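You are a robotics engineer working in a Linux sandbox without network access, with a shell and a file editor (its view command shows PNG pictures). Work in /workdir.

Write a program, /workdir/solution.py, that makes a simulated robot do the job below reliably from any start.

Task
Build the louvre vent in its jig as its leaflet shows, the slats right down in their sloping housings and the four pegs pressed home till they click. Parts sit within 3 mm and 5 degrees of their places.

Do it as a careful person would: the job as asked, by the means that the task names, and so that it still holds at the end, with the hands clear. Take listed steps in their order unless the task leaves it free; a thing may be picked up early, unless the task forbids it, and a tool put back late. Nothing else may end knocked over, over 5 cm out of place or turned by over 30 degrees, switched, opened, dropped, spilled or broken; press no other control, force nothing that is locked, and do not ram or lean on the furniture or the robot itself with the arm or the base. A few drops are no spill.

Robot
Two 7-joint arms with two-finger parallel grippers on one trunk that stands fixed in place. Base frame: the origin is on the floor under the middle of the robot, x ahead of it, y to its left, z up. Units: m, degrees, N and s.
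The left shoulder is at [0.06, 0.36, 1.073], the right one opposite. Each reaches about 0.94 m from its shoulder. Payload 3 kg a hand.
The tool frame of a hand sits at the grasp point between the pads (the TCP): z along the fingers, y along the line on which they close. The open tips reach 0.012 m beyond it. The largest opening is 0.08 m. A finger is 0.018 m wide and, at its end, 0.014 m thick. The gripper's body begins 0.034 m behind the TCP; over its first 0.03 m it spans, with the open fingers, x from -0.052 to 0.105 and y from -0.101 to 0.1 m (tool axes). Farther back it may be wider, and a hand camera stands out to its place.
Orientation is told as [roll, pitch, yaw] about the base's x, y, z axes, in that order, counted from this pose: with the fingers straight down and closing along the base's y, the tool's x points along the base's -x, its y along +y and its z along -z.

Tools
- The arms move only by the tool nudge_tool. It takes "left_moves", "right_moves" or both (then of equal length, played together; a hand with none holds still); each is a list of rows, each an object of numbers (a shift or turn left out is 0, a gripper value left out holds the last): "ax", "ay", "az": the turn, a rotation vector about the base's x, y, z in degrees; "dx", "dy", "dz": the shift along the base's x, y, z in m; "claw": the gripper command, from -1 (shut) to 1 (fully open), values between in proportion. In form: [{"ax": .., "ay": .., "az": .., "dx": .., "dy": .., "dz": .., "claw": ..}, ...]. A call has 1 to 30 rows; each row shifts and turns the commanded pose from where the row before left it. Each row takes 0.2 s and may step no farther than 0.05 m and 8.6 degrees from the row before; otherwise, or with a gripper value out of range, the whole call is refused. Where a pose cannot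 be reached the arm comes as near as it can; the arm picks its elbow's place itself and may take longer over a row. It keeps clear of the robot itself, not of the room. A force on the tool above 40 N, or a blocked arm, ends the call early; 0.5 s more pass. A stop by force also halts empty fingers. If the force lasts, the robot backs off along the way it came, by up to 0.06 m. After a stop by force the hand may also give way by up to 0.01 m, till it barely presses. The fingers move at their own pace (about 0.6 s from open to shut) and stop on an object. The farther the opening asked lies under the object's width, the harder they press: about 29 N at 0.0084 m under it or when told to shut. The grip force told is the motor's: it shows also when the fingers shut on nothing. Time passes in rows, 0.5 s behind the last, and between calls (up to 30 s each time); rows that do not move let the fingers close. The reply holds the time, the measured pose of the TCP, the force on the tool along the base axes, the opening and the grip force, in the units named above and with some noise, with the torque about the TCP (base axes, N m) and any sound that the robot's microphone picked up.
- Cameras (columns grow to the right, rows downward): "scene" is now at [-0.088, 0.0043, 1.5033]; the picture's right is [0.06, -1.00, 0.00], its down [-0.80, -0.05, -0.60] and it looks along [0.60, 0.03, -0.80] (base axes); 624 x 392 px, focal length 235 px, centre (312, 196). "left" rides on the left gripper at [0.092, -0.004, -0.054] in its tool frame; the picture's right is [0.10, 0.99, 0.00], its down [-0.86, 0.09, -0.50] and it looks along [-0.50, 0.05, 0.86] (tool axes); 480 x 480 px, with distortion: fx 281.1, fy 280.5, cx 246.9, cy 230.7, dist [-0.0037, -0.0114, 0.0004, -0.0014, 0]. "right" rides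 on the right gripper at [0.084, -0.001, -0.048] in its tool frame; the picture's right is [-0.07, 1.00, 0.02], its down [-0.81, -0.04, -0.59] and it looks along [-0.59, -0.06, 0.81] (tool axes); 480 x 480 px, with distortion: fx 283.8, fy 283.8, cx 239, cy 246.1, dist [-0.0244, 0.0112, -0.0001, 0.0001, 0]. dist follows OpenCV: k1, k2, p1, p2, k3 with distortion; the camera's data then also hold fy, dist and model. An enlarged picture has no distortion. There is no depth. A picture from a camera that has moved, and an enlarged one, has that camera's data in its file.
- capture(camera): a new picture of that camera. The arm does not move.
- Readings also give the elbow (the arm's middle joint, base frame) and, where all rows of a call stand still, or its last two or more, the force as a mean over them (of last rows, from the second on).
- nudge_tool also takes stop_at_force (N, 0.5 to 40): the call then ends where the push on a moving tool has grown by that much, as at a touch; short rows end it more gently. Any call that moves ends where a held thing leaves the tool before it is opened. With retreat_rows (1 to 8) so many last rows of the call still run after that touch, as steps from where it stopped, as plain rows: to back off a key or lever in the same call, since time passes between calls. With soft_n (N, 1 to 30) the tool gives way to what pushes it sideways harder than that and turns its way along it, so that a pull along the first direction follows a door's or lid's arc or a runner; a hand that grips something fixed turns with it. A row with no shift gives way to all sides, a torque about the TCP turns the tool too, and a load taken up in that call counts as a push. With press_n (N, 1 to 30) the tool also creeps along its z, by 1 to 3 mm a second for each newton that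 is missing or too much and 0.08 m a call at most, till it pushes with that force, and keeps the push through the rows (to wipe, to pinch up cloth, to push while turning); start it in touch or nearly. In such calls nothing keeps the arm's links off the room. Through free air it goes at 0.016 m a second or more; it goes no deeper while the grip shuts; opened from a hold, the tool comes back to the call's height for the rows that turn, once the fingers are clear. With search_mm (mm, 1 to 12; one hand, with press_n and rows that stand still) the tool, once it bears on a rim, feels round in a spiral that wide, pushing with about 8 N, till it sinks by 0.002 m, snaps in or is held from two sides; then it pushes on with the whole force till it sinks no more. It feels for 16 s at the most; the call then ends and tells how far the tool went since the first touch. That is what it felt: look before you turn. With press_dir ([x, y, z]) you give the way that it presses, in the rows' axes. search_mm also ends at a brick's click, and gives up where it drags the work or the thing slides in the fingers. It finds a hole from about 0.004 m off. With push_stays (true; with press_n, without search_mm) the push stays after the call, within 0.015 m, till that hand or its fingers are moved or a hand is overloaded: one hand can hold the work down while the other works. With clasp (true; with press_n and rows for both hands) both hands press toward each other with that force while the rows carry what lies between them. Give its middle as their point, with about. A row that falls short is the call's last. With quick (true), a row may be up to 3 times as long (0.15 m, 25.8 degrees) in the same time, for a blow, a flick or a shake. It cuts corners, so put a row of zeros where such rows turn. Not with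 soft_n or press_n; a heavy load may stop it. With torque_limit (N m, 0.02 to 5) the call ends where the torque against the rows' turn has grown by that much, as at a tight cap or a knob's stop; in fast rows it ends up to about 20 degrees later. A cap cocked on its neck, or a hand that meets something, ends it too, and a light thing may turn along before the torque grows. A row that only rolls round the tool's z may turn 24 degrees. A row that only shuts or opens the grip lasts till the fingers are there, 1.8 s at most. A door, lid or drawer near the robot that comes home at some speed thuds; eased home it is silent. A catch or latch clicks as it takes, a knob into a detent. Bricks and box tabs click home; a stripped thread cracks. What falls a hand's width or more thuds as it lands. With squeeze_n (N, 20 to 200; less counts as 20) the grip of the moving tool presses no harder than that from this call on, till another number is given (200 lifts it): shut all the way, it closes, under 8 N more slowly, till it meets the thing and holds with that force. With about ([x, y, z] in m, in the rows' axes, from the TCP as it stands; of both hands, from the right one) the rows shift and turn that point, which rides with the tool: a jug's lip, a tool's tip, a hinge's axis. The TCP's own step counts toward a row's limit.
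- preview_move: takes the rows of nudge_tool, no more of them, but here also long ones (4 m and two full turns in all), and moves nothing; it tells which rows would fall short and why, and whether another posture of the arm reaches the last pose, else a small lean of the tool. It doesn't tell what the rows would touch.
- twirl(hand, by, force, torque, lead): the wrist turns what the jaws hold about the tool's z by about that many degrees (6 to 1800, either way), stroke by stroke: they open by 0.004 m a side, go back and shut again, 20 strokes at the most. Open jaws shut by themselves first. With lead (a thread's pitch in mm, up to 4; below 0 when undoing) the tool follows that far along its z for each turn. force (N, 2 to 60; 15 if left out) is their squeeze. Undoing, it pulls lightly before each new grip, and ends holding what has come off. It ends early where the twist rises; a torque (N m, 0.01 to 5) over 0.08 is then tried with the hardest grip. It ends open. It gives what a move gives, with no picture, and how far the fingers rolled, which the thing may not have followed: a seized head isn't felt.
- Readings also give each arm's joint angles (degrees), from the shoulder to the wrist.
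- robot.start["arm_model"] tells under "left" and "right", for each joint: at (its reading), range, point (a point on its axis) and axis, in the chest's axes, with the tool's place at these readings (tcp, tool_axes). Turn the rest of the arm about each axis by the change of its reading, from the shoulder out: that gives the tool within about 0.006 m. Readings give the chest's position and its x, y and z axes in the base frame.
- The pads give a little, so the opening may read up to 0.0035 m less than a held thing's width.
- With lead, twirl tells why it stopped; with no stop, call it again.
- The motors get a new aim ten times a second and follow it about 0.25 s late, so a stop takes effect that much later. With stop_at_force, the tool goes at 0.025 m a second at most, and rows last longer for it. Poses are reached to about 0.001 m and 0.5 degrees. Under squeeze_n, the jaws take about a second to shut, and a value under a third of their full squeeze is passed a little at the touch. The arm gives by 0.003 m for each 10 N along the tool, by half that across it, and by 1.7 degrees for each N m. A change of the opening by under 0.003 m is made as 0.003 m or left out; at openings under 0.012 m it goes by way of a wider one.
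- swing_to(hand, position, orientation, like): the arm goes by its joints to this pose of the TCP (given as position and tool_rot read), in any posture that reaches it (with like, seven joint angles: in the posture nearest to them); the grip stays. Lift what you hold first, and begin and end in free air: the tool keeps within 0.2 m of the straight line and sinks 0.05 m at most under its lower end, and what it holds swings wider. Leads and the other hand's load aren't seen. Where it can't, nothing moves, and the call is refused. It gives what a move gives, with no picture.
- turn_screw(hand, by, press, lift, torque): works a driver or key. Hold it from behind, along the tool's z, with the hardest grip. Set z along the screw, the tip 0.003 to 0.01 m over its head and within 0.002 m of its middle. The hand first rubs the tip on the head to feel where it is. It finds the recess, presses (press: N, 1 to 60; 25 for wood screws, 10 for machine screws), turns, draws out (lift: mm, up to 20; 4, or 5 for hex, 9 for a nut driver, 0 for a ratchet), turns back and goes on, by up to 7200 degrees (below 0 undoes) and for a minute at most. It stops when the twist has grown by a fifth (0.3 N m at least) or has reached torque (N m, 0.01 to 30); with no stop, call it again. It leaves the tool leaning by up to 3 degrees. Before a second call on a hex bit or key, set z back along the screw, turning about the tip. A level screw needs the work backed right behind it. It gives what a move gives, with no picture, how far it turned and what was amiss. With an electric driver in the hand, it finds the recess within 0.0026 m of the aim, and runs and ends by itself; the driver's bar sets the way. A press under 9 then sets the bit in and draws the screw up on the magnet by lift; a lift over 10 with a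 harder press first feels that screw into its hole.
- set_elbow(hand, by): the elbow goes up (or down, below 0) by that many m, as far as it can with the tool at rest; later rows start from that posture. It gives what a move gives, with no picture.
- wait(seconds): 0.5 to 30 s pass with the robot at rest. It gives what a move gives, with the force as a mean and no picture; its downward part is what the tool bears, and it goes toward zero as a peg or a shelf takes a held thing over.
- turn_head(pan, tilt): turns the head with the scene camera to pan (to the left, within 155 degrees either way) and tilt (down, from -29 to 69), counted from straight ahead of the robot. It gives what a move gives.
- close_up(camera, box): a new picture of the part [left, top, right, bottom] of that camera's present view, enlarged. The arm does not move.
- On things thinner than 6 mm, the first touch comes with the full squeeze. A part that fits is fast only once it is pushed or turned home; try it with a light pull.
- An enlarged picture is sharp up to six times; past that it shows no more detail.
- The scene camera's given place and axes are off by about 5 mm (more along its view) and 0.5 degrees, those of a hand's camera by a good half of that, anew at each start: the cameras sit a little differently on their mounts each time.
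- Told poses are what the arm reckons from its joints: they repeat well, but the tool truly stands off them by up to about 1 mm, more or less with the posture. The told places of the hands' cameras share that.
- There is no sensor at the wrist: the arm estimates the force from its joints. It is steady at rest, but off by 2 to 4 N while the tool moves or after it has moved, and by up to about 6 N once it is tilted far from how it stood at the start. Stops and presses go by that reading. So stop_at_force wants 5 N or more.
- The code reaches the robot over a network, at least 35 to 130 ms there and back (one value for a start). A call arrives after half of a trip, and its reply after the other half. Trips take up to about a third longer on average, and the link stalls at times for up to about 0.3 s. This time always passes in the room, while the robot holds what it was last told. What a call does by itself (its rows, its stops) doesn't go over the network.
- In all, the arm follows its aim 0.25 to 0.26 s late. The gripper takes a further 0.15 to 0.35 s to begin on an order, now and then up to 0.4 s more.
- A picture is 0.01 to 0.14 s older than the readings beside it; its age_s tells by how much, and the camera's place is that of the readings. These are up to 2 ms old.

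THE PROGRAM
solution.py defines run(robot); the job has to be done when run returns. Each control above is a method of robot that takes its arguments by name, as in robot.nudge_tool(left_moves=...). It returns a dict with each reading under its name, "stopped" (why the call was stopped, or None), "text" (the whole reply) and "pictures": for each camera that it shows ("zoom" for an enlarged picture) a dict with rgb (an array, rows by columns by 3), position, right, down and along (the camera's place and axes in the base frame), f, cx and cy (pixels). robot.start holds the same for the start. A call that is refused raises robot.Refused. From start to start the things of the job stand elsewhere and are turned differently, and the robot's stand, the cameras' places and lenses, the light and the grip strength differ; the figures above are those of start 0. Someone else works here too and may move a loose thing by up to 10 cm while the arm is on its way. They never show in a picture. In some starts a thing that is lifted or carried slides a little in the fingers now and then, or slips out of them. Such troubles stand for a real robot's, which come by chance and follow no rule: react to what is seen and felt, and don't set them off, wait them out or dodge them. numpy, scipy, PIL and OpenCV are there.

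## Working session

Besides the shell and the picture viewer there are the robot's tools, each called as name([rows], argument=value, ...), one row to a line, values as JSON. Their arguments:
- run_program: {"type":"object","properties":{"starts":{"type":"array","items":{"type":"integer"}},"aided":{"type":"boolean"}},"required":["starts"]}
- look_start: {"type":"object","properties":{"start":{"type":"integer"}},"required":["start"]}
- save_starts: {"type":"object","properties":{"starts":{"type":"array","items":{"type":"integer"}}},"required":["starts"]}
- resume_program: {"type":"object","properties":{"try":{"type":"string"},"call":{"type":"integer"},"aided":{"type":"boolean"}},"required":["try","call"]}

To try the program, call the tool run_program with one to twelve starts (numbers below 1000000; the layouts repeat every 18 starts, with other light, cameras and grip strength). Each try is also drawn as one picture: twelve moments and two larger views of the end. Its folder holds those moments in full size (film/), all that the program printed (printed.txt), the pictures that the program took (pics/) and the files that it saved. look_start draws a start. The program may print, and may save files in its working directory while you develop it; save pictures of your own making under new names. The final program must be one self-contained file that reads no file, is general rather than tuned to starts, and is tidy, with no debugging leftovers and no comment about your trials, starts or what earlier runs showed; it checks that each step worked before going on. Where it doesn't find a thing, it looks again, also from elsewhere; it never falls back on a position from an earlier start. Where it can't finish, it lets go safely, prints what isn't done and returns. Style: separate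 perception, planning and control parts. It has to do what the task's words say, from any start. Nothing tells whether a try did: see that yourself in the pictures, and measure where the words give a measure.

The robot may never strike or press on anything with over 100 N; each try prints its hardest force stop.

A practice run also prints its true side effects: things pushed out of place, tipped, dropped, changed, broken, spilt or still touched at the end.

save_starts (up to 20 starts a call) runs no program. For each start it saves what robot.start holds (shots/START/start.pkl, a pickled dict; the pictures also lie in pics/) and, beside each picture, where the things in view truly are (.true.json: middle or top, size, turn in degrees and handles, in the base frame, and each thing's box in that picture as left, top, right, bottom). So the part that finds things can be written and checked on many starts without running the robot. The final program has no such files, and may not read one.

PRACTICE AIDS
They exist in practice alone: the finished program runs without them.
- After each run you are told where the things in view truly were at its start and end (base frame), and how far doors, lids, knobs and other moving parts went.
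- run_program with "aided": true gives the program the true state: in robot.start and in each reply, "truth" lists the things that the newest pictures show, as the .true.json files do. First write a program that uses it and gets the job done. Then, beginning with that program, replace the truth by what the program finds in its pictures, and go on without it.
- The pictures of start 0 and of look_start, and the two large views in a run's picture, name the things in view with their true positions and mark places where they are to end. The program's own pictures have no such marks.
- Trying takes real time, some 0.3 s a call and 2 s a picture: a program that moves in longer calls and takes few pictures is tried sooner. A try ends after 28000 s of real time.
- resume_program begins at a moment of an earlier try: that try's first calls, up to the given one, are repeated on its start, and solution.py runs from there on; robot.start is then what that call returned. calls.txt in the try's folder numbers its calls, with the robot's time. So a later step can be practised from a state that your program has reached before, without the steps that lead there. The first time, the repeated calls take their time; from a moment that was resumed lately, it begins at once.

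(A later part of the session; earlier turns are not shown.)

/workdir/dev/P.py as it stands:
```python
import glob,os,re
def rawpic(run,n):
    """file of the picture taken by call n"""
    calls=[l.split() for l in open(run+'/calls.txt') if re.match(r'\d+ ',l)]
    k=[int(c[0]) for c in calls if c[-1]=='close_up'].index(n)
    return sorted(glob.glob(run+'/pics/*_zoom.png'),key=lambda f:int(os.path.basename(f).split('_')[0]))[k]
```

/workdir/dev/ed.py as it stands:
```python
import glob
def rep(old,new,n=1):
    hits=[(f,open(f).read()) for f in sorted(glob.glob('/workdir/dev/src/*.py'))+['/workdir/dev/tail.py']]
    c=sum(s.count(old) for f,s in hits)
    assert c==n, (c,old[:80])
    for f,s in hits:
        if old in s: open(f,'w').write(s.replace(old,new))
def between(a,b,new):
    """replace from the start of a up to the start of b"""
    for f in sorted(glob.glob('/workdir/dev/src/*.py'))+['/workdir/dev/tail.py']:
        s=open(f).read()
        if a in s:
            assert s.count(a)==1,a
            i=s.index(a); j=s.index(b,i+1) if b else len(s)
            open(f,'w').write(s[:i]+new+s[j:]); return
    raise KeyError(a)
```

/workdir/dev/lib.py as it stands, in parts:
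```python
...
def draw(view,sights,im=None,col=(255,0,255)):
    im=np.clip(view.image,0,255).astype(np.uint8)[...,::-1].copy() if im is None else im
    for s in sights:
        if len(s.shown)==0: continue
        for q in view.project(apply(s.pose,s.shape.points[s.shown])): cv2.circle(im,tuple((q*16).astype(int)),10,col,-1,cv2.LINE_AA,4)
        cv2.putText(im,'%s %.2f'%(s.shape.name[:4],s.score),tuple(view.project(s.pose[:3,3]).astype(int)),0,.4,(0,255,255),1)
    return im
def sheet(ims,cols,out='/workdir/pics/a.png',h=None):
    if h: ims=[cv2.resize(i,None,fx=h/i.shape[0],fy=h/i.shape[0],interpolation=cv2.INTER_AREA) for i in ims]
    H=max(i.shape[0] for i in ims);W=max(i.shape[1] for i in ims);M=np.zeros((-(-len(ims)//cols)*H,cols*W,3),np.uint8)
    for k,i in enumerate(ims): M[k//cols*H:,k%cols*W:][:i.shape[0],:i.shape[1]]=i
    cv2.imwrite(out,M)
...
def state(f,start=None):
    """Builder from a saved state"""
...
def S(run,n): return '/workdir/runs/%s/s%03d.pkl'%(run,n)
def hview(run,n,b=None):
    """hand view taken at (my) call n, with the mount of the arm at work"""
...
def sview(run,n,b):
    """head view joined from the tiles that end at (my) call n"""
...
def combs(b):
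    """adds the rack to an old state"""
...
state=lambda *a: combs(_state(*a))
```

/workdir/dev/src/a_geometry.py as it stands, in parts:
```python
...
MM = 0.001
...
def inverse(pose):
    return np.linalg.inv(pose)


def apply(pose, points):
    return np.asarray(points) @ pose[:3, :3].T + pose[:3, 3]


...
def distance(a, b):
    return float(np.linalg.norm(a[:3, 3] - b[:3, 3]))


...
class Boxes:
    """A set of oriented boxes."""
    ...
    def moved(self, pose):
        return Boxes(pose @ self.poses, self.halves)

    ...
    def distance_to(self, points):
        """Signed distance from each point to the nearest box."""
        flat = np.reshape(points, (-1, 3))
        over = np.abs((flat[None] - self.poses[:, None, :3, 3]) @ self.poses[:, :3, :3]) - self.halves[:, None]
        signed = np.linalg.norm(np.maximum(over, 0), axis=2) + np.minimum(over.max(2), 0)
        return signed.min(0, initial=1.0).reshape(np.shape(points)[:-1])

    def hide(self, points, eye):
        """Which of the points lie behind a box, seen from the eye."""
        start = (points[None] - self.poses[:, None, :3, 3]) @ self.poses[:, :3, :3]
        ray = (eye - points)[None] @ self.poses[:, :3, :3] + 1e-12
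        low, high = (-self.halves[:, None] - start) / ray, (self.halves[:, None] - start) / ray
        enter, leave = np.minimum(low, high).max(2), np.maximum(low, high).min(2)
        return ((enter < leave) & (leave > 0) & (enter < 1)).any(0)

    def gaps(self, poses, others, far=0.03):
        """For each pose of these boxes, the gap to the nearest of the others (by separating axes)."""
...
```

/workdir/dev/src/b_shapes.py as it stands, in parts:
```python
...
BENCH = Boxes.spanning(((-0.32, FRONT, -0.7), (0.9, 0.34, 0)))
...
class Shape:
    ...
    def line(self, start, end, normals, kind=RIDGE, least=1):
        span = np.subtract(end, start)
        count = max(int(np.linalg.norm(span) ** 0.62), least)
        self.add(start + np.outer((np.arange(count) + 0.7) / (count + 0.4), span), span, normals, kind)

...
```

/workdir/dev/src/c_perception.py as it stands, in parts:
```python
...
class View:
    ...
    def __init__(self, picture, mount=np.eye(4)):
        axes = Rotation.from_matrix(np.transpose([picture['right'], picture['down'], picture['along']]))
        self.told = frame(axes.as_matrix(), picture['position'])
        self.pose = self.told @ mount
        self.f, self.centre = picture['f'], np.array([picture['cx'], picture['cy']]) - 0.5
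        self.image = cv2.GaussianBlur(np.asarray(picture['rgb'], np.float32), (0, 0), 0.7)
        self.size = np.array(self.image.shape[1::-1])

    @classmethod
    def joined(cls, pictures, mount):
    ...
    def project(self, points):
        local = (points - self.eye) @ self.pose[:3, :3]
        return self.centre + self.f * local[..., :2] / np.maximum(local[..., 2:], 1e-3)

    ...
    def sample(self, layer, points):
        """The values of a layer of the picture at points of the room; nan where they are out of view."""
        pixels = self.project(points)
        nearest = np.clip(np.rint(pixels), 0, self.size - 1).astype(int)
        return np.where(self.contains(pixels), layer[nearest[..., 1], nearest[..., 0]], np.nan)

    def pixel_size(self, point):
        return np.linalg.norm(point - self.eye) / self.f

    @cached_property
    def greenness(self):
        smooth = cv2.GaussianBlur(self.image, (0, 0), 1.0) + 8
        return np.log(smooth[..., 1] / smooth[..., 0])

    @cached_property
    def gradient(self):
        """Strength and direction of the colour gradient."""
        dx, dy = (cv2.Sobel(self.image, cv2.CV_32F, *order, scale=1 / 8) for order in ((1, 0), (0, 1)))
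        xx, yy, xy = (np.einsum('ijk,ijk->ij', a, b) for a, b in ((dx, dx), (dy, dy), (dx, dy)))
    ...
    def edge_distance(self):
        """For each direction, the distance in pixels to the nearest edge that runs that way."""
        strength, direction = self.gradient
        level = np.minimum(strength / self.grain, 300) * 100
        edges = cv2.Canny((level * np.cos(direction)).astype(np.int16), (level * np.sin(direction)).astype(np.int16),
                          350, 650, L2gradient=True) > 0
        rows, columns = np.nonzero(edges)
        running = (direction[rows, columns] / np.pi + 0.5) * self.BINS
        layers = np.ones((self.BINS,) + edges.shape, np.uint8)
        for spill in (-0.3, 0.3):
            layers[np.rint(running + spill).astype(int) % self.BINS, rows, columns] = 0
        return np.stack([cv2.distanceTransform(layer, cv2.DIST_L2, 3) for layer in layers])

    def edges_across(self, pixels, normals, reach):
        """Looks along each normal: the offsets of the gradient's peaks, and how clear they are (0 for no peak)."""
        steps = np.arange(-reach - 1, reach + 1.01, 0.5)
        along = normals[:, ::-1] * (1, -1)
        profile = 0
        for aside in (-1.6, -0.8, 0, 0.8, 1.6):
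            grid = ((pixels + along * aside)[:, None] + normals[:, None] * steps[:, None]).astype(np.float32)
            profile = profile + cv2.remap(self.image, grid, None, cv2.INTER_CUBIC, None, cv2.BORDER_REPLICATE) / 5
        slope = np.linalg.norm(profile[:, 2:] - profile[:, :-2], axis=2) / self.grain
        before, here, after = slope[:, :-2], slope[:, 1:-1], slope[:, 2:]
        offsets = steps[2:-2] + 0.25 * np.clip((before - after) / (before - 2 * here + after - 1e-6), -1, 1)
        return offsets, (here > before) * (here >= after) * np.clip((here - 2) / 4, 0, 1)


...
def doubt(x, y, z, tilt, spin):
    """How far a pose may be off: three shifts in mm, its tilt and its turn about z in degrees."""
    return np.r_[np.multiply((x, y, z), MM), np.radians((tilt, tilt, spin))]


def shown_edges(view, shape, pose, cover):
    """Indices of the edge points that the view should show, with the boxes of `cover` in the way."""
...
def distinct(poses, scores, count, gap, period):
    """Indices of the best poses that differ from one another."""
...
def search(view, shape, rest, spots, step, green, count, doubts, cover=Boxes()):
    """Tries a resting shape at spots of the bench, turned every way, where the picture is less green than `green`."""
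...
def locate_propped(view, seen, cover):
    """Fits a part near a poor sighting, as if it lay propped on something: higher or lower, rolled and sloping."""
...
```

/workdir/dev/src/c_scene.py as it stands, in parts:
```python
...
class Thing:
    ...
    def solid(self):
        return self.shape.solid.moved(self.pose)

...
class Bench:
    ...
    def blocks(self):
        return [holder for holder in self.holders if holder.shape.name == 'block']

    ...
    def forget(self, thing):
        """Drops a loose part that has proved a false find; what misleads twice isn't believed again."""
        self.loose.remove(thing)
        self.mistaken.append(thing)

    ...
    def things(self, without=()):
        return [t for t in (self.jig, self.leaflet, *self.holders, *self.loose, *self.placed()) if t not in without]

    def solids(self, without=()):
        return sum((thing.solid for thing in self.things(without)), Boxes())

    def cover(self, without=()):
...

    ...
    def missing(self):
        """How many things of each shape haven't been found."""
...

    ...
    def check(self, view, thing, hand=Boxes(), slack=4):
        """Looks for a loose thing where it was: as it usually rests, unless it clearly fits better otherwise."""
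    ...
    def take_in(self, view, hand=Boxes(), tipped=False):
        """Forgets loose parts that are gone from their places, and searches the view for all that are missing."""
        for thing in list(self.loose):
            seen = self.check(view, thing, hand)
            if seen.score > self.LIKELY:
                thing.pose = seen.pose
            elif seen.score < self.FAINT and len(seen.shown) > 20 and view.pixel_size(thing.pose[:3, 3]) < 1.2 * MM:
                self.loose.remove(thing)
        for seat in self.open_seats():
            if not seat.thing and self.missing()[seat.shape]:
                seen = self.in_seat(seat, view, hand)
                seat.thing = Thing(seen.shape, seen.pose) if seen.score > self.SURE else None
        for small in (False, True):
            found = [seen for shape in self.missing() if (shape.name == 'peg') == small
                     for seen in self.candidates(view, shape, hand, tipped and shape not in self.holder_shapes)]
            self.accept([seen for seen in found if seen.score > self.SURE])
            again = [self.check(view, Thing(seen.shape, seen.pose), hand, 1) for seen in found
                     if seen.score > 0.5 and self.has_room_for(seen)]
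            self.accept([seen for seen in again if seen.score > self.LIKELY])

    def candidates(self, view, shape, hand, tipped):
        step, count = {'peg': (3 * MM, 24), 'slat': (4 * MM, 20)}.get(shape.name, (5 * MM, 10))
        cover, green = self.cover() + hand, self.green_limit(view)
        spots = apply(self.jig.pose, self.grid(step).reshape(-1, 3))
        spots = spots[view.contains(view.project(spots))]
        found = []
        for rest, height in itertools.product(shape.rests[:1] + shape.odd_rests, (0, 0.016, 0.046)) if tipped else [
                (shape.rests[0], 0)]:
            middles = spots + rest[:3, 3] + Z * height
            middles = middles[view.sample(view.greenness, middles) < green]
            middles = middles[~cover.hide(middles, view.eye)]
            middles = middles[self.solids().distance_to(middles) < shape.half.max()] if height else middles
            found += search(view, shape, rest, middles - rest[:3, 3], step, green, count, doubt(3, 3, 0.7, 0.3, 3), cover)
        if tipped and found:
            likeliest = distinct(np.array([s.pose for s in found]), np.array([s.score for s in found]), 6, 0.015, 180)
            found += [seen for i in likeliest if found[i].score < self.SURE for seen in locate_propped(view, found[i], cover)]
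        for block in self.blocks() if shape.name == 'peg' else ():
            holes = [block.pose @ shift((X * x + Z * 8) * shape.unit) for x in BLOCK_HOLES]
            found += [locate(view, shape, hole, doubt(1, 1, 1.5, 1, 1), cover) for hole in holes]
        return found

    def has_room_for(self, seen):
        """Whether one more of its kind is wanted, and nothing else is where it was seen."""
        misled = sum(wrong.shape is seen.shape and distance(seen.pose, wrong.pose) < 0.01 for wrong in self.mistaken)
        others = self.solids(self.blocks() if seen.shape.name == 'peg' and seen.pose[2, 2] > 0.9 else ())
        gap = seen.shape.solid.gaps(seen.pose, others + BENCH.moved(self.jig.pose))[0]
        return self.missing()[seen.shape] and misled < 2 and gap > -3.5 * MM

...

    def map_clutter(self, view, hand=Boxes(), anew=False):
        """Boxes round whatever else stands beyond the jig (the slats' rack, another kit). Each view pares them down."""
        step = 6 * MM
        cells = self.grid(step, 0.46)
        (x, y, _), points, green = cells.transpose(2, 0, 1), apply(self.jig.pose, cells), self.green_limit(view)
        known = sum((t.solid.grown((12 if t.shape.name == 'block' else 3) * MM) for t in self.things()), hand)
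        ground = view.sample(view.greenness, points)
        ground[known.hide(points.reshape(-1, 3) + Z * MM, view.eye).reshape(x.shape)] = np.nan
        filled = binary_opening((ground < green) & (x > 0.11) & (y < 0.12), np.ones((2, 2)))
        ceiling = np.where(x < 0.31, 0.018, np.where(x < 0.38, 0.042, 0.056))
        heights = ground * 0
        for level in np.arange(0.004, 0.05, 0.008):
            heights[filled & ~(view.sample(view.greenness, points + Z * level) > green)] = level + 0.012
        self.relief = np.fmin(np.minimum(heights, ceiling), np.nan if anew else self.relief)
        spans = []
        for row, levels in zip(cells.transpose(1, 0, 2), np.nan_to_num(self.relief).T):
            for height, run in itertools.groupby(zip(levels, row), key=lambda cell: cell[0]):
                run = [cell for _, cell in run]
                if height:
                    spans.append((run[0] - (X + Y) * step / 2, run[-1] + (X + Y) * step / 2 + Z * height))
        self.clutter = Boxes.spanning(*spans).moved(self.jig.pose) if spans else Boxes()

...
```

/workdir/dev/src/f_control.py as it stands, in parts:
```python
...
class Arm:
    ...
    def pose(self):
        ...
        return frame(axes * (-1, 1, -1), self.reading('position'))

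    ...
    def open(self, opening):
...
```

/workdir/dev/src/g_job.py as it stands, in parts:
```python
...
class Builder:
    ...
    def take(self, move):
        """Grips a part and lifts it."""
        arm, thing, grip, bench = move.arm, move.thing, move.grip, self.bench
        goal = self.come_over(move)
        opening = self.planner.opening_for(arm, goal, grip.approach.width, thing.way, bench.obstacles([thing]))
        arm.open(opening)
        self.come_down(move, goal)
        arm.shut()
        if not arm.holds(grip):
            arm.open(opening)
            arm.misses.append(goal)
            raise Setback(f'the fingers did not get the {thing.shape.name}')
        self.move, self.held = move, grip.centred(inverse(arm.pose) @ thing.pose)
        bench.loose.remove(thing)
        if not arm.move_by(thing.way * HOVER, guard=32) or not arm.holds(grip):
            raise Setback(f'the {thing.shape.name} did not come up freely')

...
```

```bash
cd /workdir/dev && ./T 039_start14 slat 130 260; cat > /tmp/a.py <<'E'
r='039_start14';print([f[-8:] for f in sorted(glob.glob('/workdir/runs/%s/v*.jpg'%r))][:22])
def crop(n):
    b=state(S(r,n));v=sview(r,n,b);c=v.project(apply(b.bench.jig.pose,(.08,-.02,0))).astype(int);return V(r,n)[c[1]-200:c[1]+250,c[0]-220:c[0]+260]
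sheet([crop(143),crop(245),V(r,249),V(r,147)],2)
E
./R < /tmp/a.py
```

```text
#131 slat 208 -17 94 y-2 t0; #132 slat 180 -17 94 y-1 t5; #133 slat 185 0 15 y1 t90 & slat 209 26 23 y0 t1; #134 slat 209 26 23 y0 t0; #191 slat 214 52 23 y0 t0; #192 slat 214 51 94 y0 t0; #193 slat 105 27 113 y2 t20; #194 slat 0 4 90 y0 t39; #197 slat 0 12 83 y1 t39; #198 slat 0 11 76 y1 t40; #199 slat 1 18 69 y1 t41; #200 slat 1 14 74 y1 t41; #201 slat 2 18 74 y0 t40; #202 slat 1 18 74 y0 t40; #204 slat 2 19 75 y0 t40; #205 slat 1 29 60 y0 t40; #206 slat 1 29 61 y0 t40; #208 slat 0 45 42 y0 t40; #209 slat 0 44 42 y0 t40; #211 slat 0 50 35 y0 t40; #234 slat 209 25 93 y0 t1; #235 slat 155 5 100 y0 t11; #236 slat 156 -19 22 y-8 t106 & slat 186 -7 15 y0 t64
['v125.jpg', 'v143.jpg', 'v148.jpg', 'v161.jpg', 'v166.jpg', 'v179.jpg', 'v186.jpg', 'v196.jpg', 'v203.jpg', 'v207.jpg', 'v210.jpg', 'v216.jpg', 'v224.jpg', 'v228.jpg', 'v245.jpg', 'v249.jpg', 'v263.jpg', 'v267.jpg', 'v270.jpg', 'v278.jpg', 'v281.jpg', 'v284.jpg'][ WARN:0@0.446] global loadsave.cpp:275 findDecoder imread_('/workdir/runs/039_start14/v147.jpg'): can't open/read file: check file path/integrity
Traceback (most recent call last):
  File "/tmp/r9670.py", line 5, in <module>
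    sheet([crop(143),crop(245),V(r,249),V(r,147)],2)
    ~~~~~^^^^^^^^^^^^^^^^^^^^^^^^^^^^^^^^^^^^^^^^^^^
  File "/workdir/dev/lib.py", line 16, in sheet
    H=max(i.shape[0] for i in ims);W=max(i.shape[1] for i in ims);M=np.zeros((-(-len(ims)//cols)*H,cols*W,3),np.uint8)
  File "/workdir/dev/lib.py", line 16, in <genexpr>
    H=max(i.shape[0] for i in ims);W=max(i.shape[1] for i in ims);M=np.zeros((-(-len(ims)//cols)*H,cols*W,3),np.uint8)
          ^^^^^^^
AttributeError: 'NoneType' object has no attribute 'shape'
```

```bash
cd /workdir/dev && sed -i 's/V(r,147)/V(r,148)/; s/;print(\[f.*//' /tmp/a.py && ./R < /tmp/a.py
```

```text
(no output)
```

View /workdir/pics/a.png

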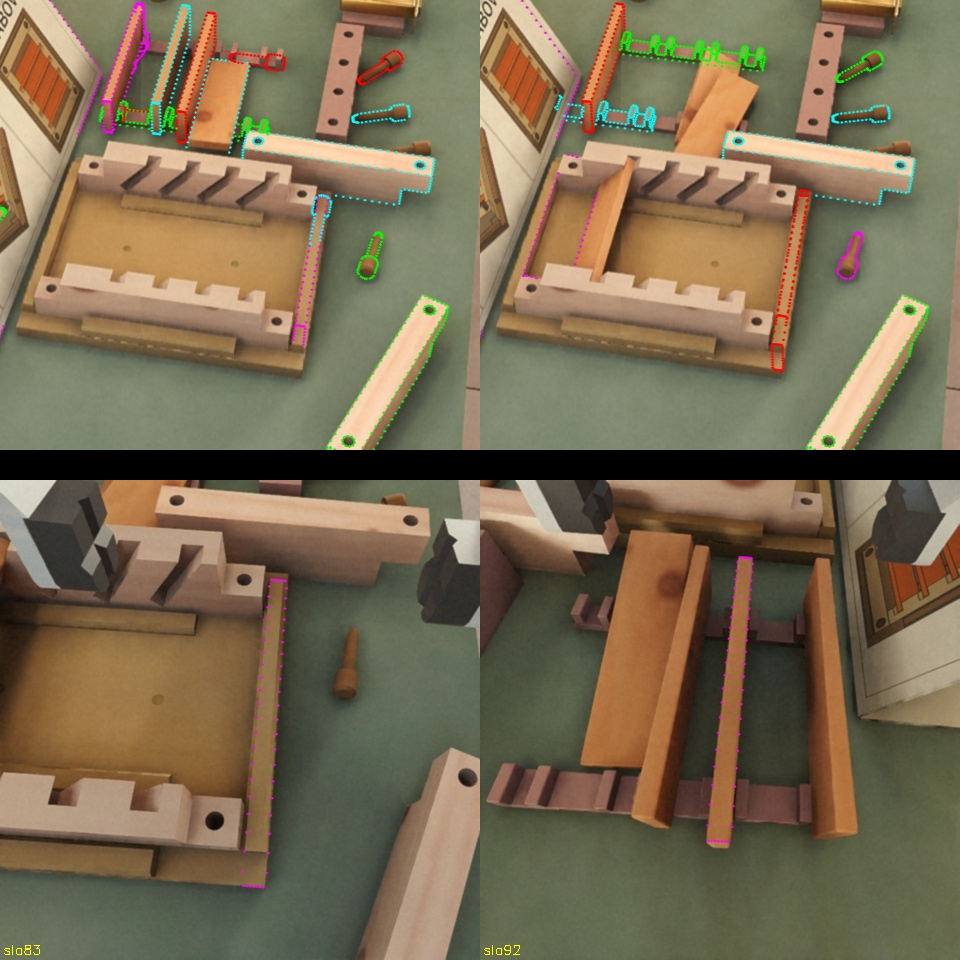

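```bash
cd /workdir/dev && python3 - <<'E'
from ed import *
rep('''        self.size = np.array(self.image.shape[1::-1])
''','''        self.size = np.array(self.image.shape[1::-1])
        self.explained = np.zeros((self.BINS, *self.image.shape[:2]), np.uint8)
''')
rep('''    @cached_property
    def greenness(self):''','''    def explain(self, segments):
        """Notes the edges of known things: they no longer draw a search, and count less in a fit."""
        vars(self).pop('edge_distance', None)
        for start, end in self.project(segments):
            running = np.arctan2(*(end - start)[::-1]) / np.pi * self.BINS
            for layer in (int(running // 1) + np.arange(2)) % self.BINS:
                cv2.line(self.explained[layer], *(np.rint(point).astype(int).tolist() for point in (start, end)), 1, 4)

    def is_explained(self, pixels, normals):
        running = np.rint((np.arctan2(normals[:, 1], normals[:, 0]) / np.pi + 0.5) * self.BINS).astype(int)
        columns, rows = np.clip(np.rint(pixels), 0, self.size - 1).astype(int).T
        return self.explained[running % self.BINS, rows, columns]

    @cached_property
    def greenness(self):''')
rep("cv2.DIST_L2, 3) for layer in layers])","cv2.DIST_L2, 3) for layer in layers | self.explained])")
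rep('''        return offsets, (here > before) * (here >= after) * np.clip((here - 2) / 4, 0, 1)''','''        worth = 1 - 0.5 * self.is_explained(pixels, normals)[:, None]
        return offsets, (here > before) * (here >= after) * np.clip((here - 2) / 4, 0, 1) * worth''')
rep('''        for small in (False, True):
''','''        for small in sorted({shape.name == 'peg' for shape in self.missing()}):
            self.explain(view, hand)
''')
rep('''    def candidates(self, view''','''    def explain(self, view, hand):
        for thing in self.things():
            shown = shown_edges(view, thing.shape, thing.pose, self.cover([thing]) + hand)
            ends = thing.shape.points[shown, None] + thing.shape.directions[shown, None] * [[-4 * MM], [4 * MM]]
            view.explain(apply(thing.pose, ends))

    def candidates(self, view''')
s=open('lib.py').read()
s+='''
def truth(run,n,word,b):
    T=[json.loads(l) for l in open('/workdir/runs/%s/truth.jsonl'%run)];J=inverse(b.bench.jig.pose)
    return ['%d %d %d t%d'%(*(J@[*x['centre'],1])[:3]*1000,x.get('tilt',0)) for x in [t for k,t in T if k<=n][-1] if word in x['name']]
def desc(B,t):
    p=inverse(B.jig.pose)@t.pose;return '%d %d %d t%d'%(*p[:3,3]*1000,np.degrees(np.arccos(np.clip(p[2,2],-1,1))))
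def refind(run,n,word,head=True,sn=None):
    """forgets all loose parts of a kind and searches the view again"""
    b=state(S(run,sn or n));B=b.bench;v=sview(run,n,b) if head else hview(run,n,b)
    B.loose=[t for t in B.loose if word not in t.shape.name];seen=[];old=B.accept
    def acc(s):
        seen.extend(s);old(s)
    B.accept=acc;t0=time.time();B.take_in(v,Boxes() if head else v.hand,tipped=True)
    got=[max((s for s in seen if s.pose is t.pose),key=lambda s:s.score) for t in B.loose if word in t.shape.name]
    print(run,n,'%ds'%(time.time()-t0),[desc(B,s)+' %.2f'%s.score for s in got],'| true',truth(run,n,word,b));return b,v,got
'''
open('lib.py','w').write(s)
E
cat > /tmp/a.py <<'E'
r='039_start14'
for n in (143,245): refind(r,n,'slat')
E
./R < /tmp/a.py
```

```text
039_start14 143 33s ['209 94 23 t0 0.82', '187 88 43 t2 0.78', '6 -160 64 t90 0.74'] | true ['185 0 15 t90', '209 26 23 t0', '214 51 23 t0', '209 94 23 t0']
039_start14 245 34s ['331 -157 61 t14 0.74'] | true ['186 -7 15 t64', '156 -19 22 t106', '0 50 35 t40', '209 94 23 t0']
```

```bash
cd /workdir/dev && python3 - <<'E'
from ed import *
between("        for small in sorted({shape.name","    def candidates(self",'''        shapes = [shape for shape in self.missing() if not (tipped and shape.name == 'comb')]
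        for thing in self.things() if shapes else ():
            self.explain(view, thing, hand)
        for small in (False, True):
            self.accept([seen for shape in shapes if (shape.name == 'peg') == small
                         for seen in self.candidates(view, shape, hand, tipped and shape.name != 'block')], view, hand)

    def explain(self, view, thing, hand):
        shown = shown_edges(view, thing.shape, thing.pose, self.cover([thing]) + hand)
        ends = thing.shape.points[shown, None] + thing.shape.directions[shown, None] * [[-4 * MM], [4 * MM]]
        view.explain(apply(thing.pose, ends))

''')
between("    def has_room_for(self","    def map_clutter",'''    def is_plausible(self, seen):
        """Whether one more of its kind is wanted, and it has room and something to rest on where it was seen."""
        if seen.score < self.FAINT or not self.missing()[seen.shape]:
            return False
        misled = sum(wrong.shape is seen.shape and distance(seen.pose, wrong.pose) < 0.015 for wrong in self.mistaken)
        holders = self.blocks() if seen.shape.name == 'peg' and seen.pose[2, 2] > 0.9 else ()
        gap = seen.shape.solid.gaps(seen.pose, self.solids(holders) + BENCH.moved(self.jig.pose))[0]
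        return misled < 2 and -3.5 * MM < gap < 9 * MM

    def accept(self, sightings, view, hand):
        """Takes the best sightings for things. Each is weighed anew against those before it, which may hide it."""
        for enough in (self.SURE, self.LIKELY):
            sightings = sorted(sightings, key=lambda seen: -seen.score)
            for i, seen in enumerate(sightings):
                if self.is_plausible(seen):
                    sightings[i] = seen = self.check(view, Thing(seen.shape, seen.pose), hand, 1)
                if seen.score > enough and self.is_plausible(seen):
                    thing = Thing(seen.shape, seen.pose)
                    (self.holders if seen.shape in self.holder_shapes else self.loose).append(thing)
                    self.explain(view, thing, hand)

''')
rep('''            arm.open(opening)
            arm.misses.append(goal)
''','''            arm.open(opening)
            arm.misses.append(goal)
            bench.forget(thing)
''')
s=open('lib.py').read()
s=s.replace("""seen=[];old=B.accept
    def acc(s):
        seen.extend(s);old(s)
    B.accept=acc;""","""seen=[];old=B.check
    def acc(*a):
        seen.append(old(*a));return seen[-1]
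    B.holders=B.blocks();combs(b);B.check=acc;""")
open('lib.py','w').write(s)
E
cat > /tmp/a.py <<'E'
r='039_start14';ims=[]
for n in (143,245):
    b,v,g=refind(r,n,'slat');c=v.project(apply(b.bench.jig.pose,(.12,-.05,0))).astype(int)
    im=draw(v,g);im[v.explained.any(0)]//=2;ims.append(im[c[1]-200:c[1]+250,c[0]-250:c[0]+300])
sheet(ims,2)
E
./R < /tmp/a.py
```

```text
039_start14 143 32s ['209 94 23 t0 0.80', '39 -165 28 t91 0.73'] | true ['185 0 15 t90', '209 26 23 t0', '214 51 23 t0', '209 94 23 t0']
039_start14 245 32s [] | true ['186 -7 15 t64', '156 -19 22 t106', '0 50 35 t40', '209 94 23 t0']
```

View /workdir/pics/a.png

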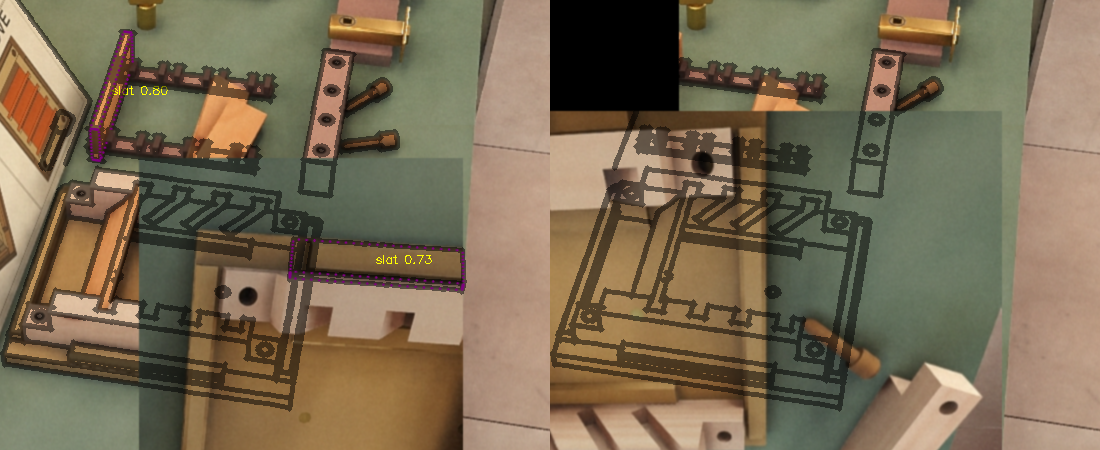

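```bash
cd /workdir/dev && python3 - <<'E'
s=open('P.py').read()
s=s.replace("k=[int(c[0]) for c in calls if c[-1]=='close_up'].index(n)","ks=[int(c[0]) for c in calls if c[-1]=='close_up'];k=ks.index(n)-len(ks)")
open('P.py','w').write(s)
E
./R < /tmp/a.py
```

```text
039_start14 143 6s ['208 26 23 t0 0.89', '215 51 23 t0 0.79', '209 94 23 t0 0.78'] | true ['185 0 15 t90', '209 26 23 t0', '214 51 23 t0', '209 94 23 t0']
039_start14 245 5s ['209 94 23 t0 0.80'] | true ['186 -7 15 t64', '156 -19 22 t106', '0 50 35 t40', '209 94 23 t0']
```

View /workdir/pics/a.png

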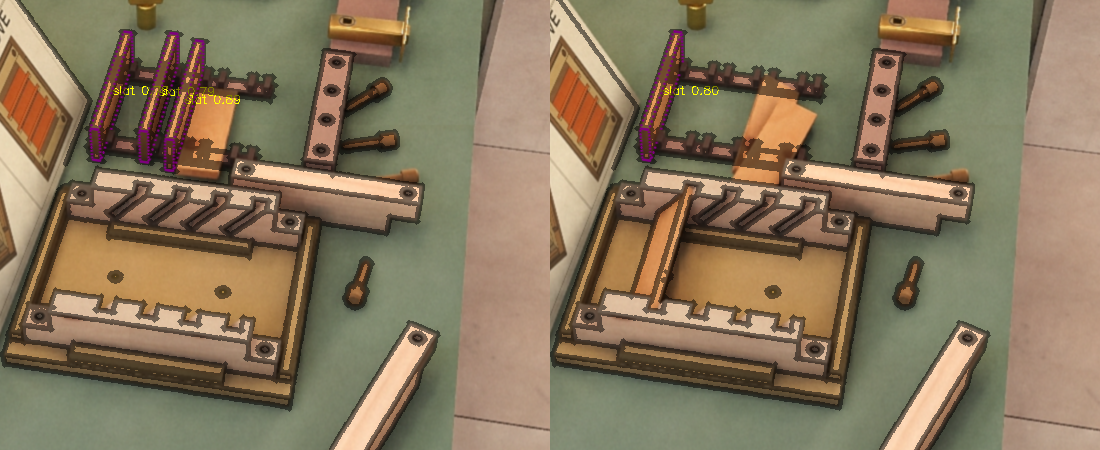

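```bash
cd /workdir/dev && cat >> lib.py <<'E'
def cands(b,v,word,k=5):
    B=b.bench;sh=[s.shape for s in B.seats if word in s.shape.name][0]
    f=sorted(B.candidates(v,sh,getattr(v,'hand',Boxes()),True),key=lambda s:-s.score)[:k]
    print('  ',[desc(B,s)+' %.2f g%d'%(s.score,1000*s.shape.solid.gaps(s.pose,B.solids()+BENCH.moved(B.jig.pose))[0]) for s in f]);return f
E
cat > /tmp/a.py <<'E'
r='039_start14';ims=[]
for n,head,sn in ((143,1,0),(245,1,0),(148,0,143)):
    b,v,g=refind(r,n,'slat',head,sn);c=v.project(apply(b.bench.jig.pose,(.19,0,0))).astype(int)
    f=cands(b,v,'slat');im=draw(v,f[:1]);ims.append(im[c[1]-80:c[1]+80,c[0]-70:c[0]+70] if head else im)
sheet([cv2.resize(i,(380,420),interpolation=cv2.INTER_CUBIC) for i in ims],3)
E
./R < /tmp/a.py
```

```text
039_start14 143 7s ['208 26 23 t0 0.89', '215 51 23 t0 0.79', '209 94 23 t0 0.78'] | true ['185 0 15 t90', '209 26 23 t0', '214 51 23 t0', '209 94 23 t0']
   ['139 142 11 t82 0.87 g-29', '137 142 12 t82 0.86 g-30', '143 143 5 t88 0.84 g-25', '135 141 15 t82 0.84 g-29', '95 145 10 t71 0.83 g-27']
039_start14 245 5s ['209 94 23 t0 0.80'] | true ['186 -7 15 t64', '156 -19 22 t106', '0 50 35 t40', '209 94 23 t0']
   ['132 140 18 t82 0.82 g-27', '110 142 13 t82 0.82 g-29', '102 140 20 t82 0.80 g-26', '106 141 17 t82 0.80 g-27', '127 138 22 t82 0.79 g-23']
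039_start14 148 2s ['209 94 23 t0 0.81', '209 25 23 t0 0.81', '214 50 23 t0 0.78'] | true ['185 0 15 t90', '209 26 23 t0', '214 51 23 t0', '209 94 23 t0']
   ['140 139 19 t74 0.82 g-22', '143 136 25 t73 0.75 g-17', '147 135 27 t73 0.71 g-21', '148 132 35 t73 0.69 g-9', '155 127 44 t72 0.64 g0']
```

View /workdir/pics/a.png

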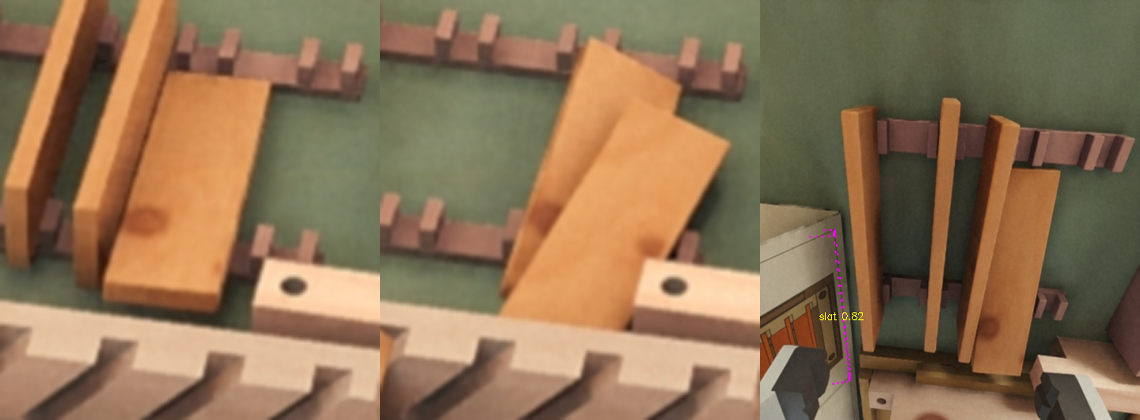

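```bash
cd /workdir/dev && python3 - <<'E'
from ed import *
between("        found = []\n        for rest, height in","        for block in self.blocks()",'''        found, solids = [], self.solids()
        rests, heights = (shape.rests[:1] + shape.odd_rests, (0, 0.014, 0.046)) if tipped else (shape.rests[:1], [0])
        for rest, height in itertools.product(rests, heights):
            middles = spots + rest[:3, 3] + Z * height
            middles = middles[view.sample(view.greenness, middles) < green]
            middles = middles[~cover.hide(middles, view.eye) & ~self.leaflet.solid.hide(2 * middles - view.eye, view.eye)]
            if height:
                middles = middles[solids.distance_to(middles - rest[:3, 3]) < min(shape.half.max(), 0.03)]
            found += search(view, shape, rest, middles - rest[:3, 3], step, green, count, doubt(3, 3, 0.7, 0.3, 3), cover)
        found = [seen for seen in found if shape.solid.gaps(seen.pose, solids)[0] > -0.012]
        if tipped and found:
            likeliest = distinct(np.array([s.pose for s in found]), np.array([s.score for s in found]), 8, 0.015, 180)
            found += [seen for i in likeliest if found[i].score < self.SURE for seen in locate_propped(view, found[i], cover)]
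''')
E
./R < /tmp/a.py
```

```text
039_start14 143 6s ['208 26 23 t0 0.89', '215 51 23 t0 0.79', '209 94 23 t0 0.78'] | true ['185 0 15 t90', '209 26 23 t0', '214 51 23 t0', '209 94 23 t0']
   ['354 -158 30 t13 0.70 g-4', '340 -158 35 t19 0.69 g-5', '196 0 8 t89 0.69 g-6', '335 -158 38 t19 0.68 g-1', '201 1 5 t89 0.67 g-9']
039_start14 245 5s ['209 94 23 t0 0.80'] | true ['186 -7 15 t64', '156 -19 22 t106', '0 50 35 t40', '209 94 23 t0']
   ['143 -18 25 t75 0.79 g-9', '177 -20 13 t62 0.65 g-11', '165 -21 24 t60 0.64 g0', '169 -21 21 t61 0.64 g-3', '161 -22 28 t60 0.64 g-3']
039_start14 148 2s ['208 25 22 t0 0.81', '209 94 23 t0 0.81', '214 50 23 t0 0.78'] | true ['185 0 15 t90', '209 26 23 t0', '214 51 23 t0', '209 94 23 t0']
   ['185 0 16 t85 0.61 g-3', '87 26 50 t146 0.61 g0', '191 71 81 t39 0.58 g7', '188 1 18 t60 0.56 g-5', '186 -5 4 t62 0.56 g-13']
```

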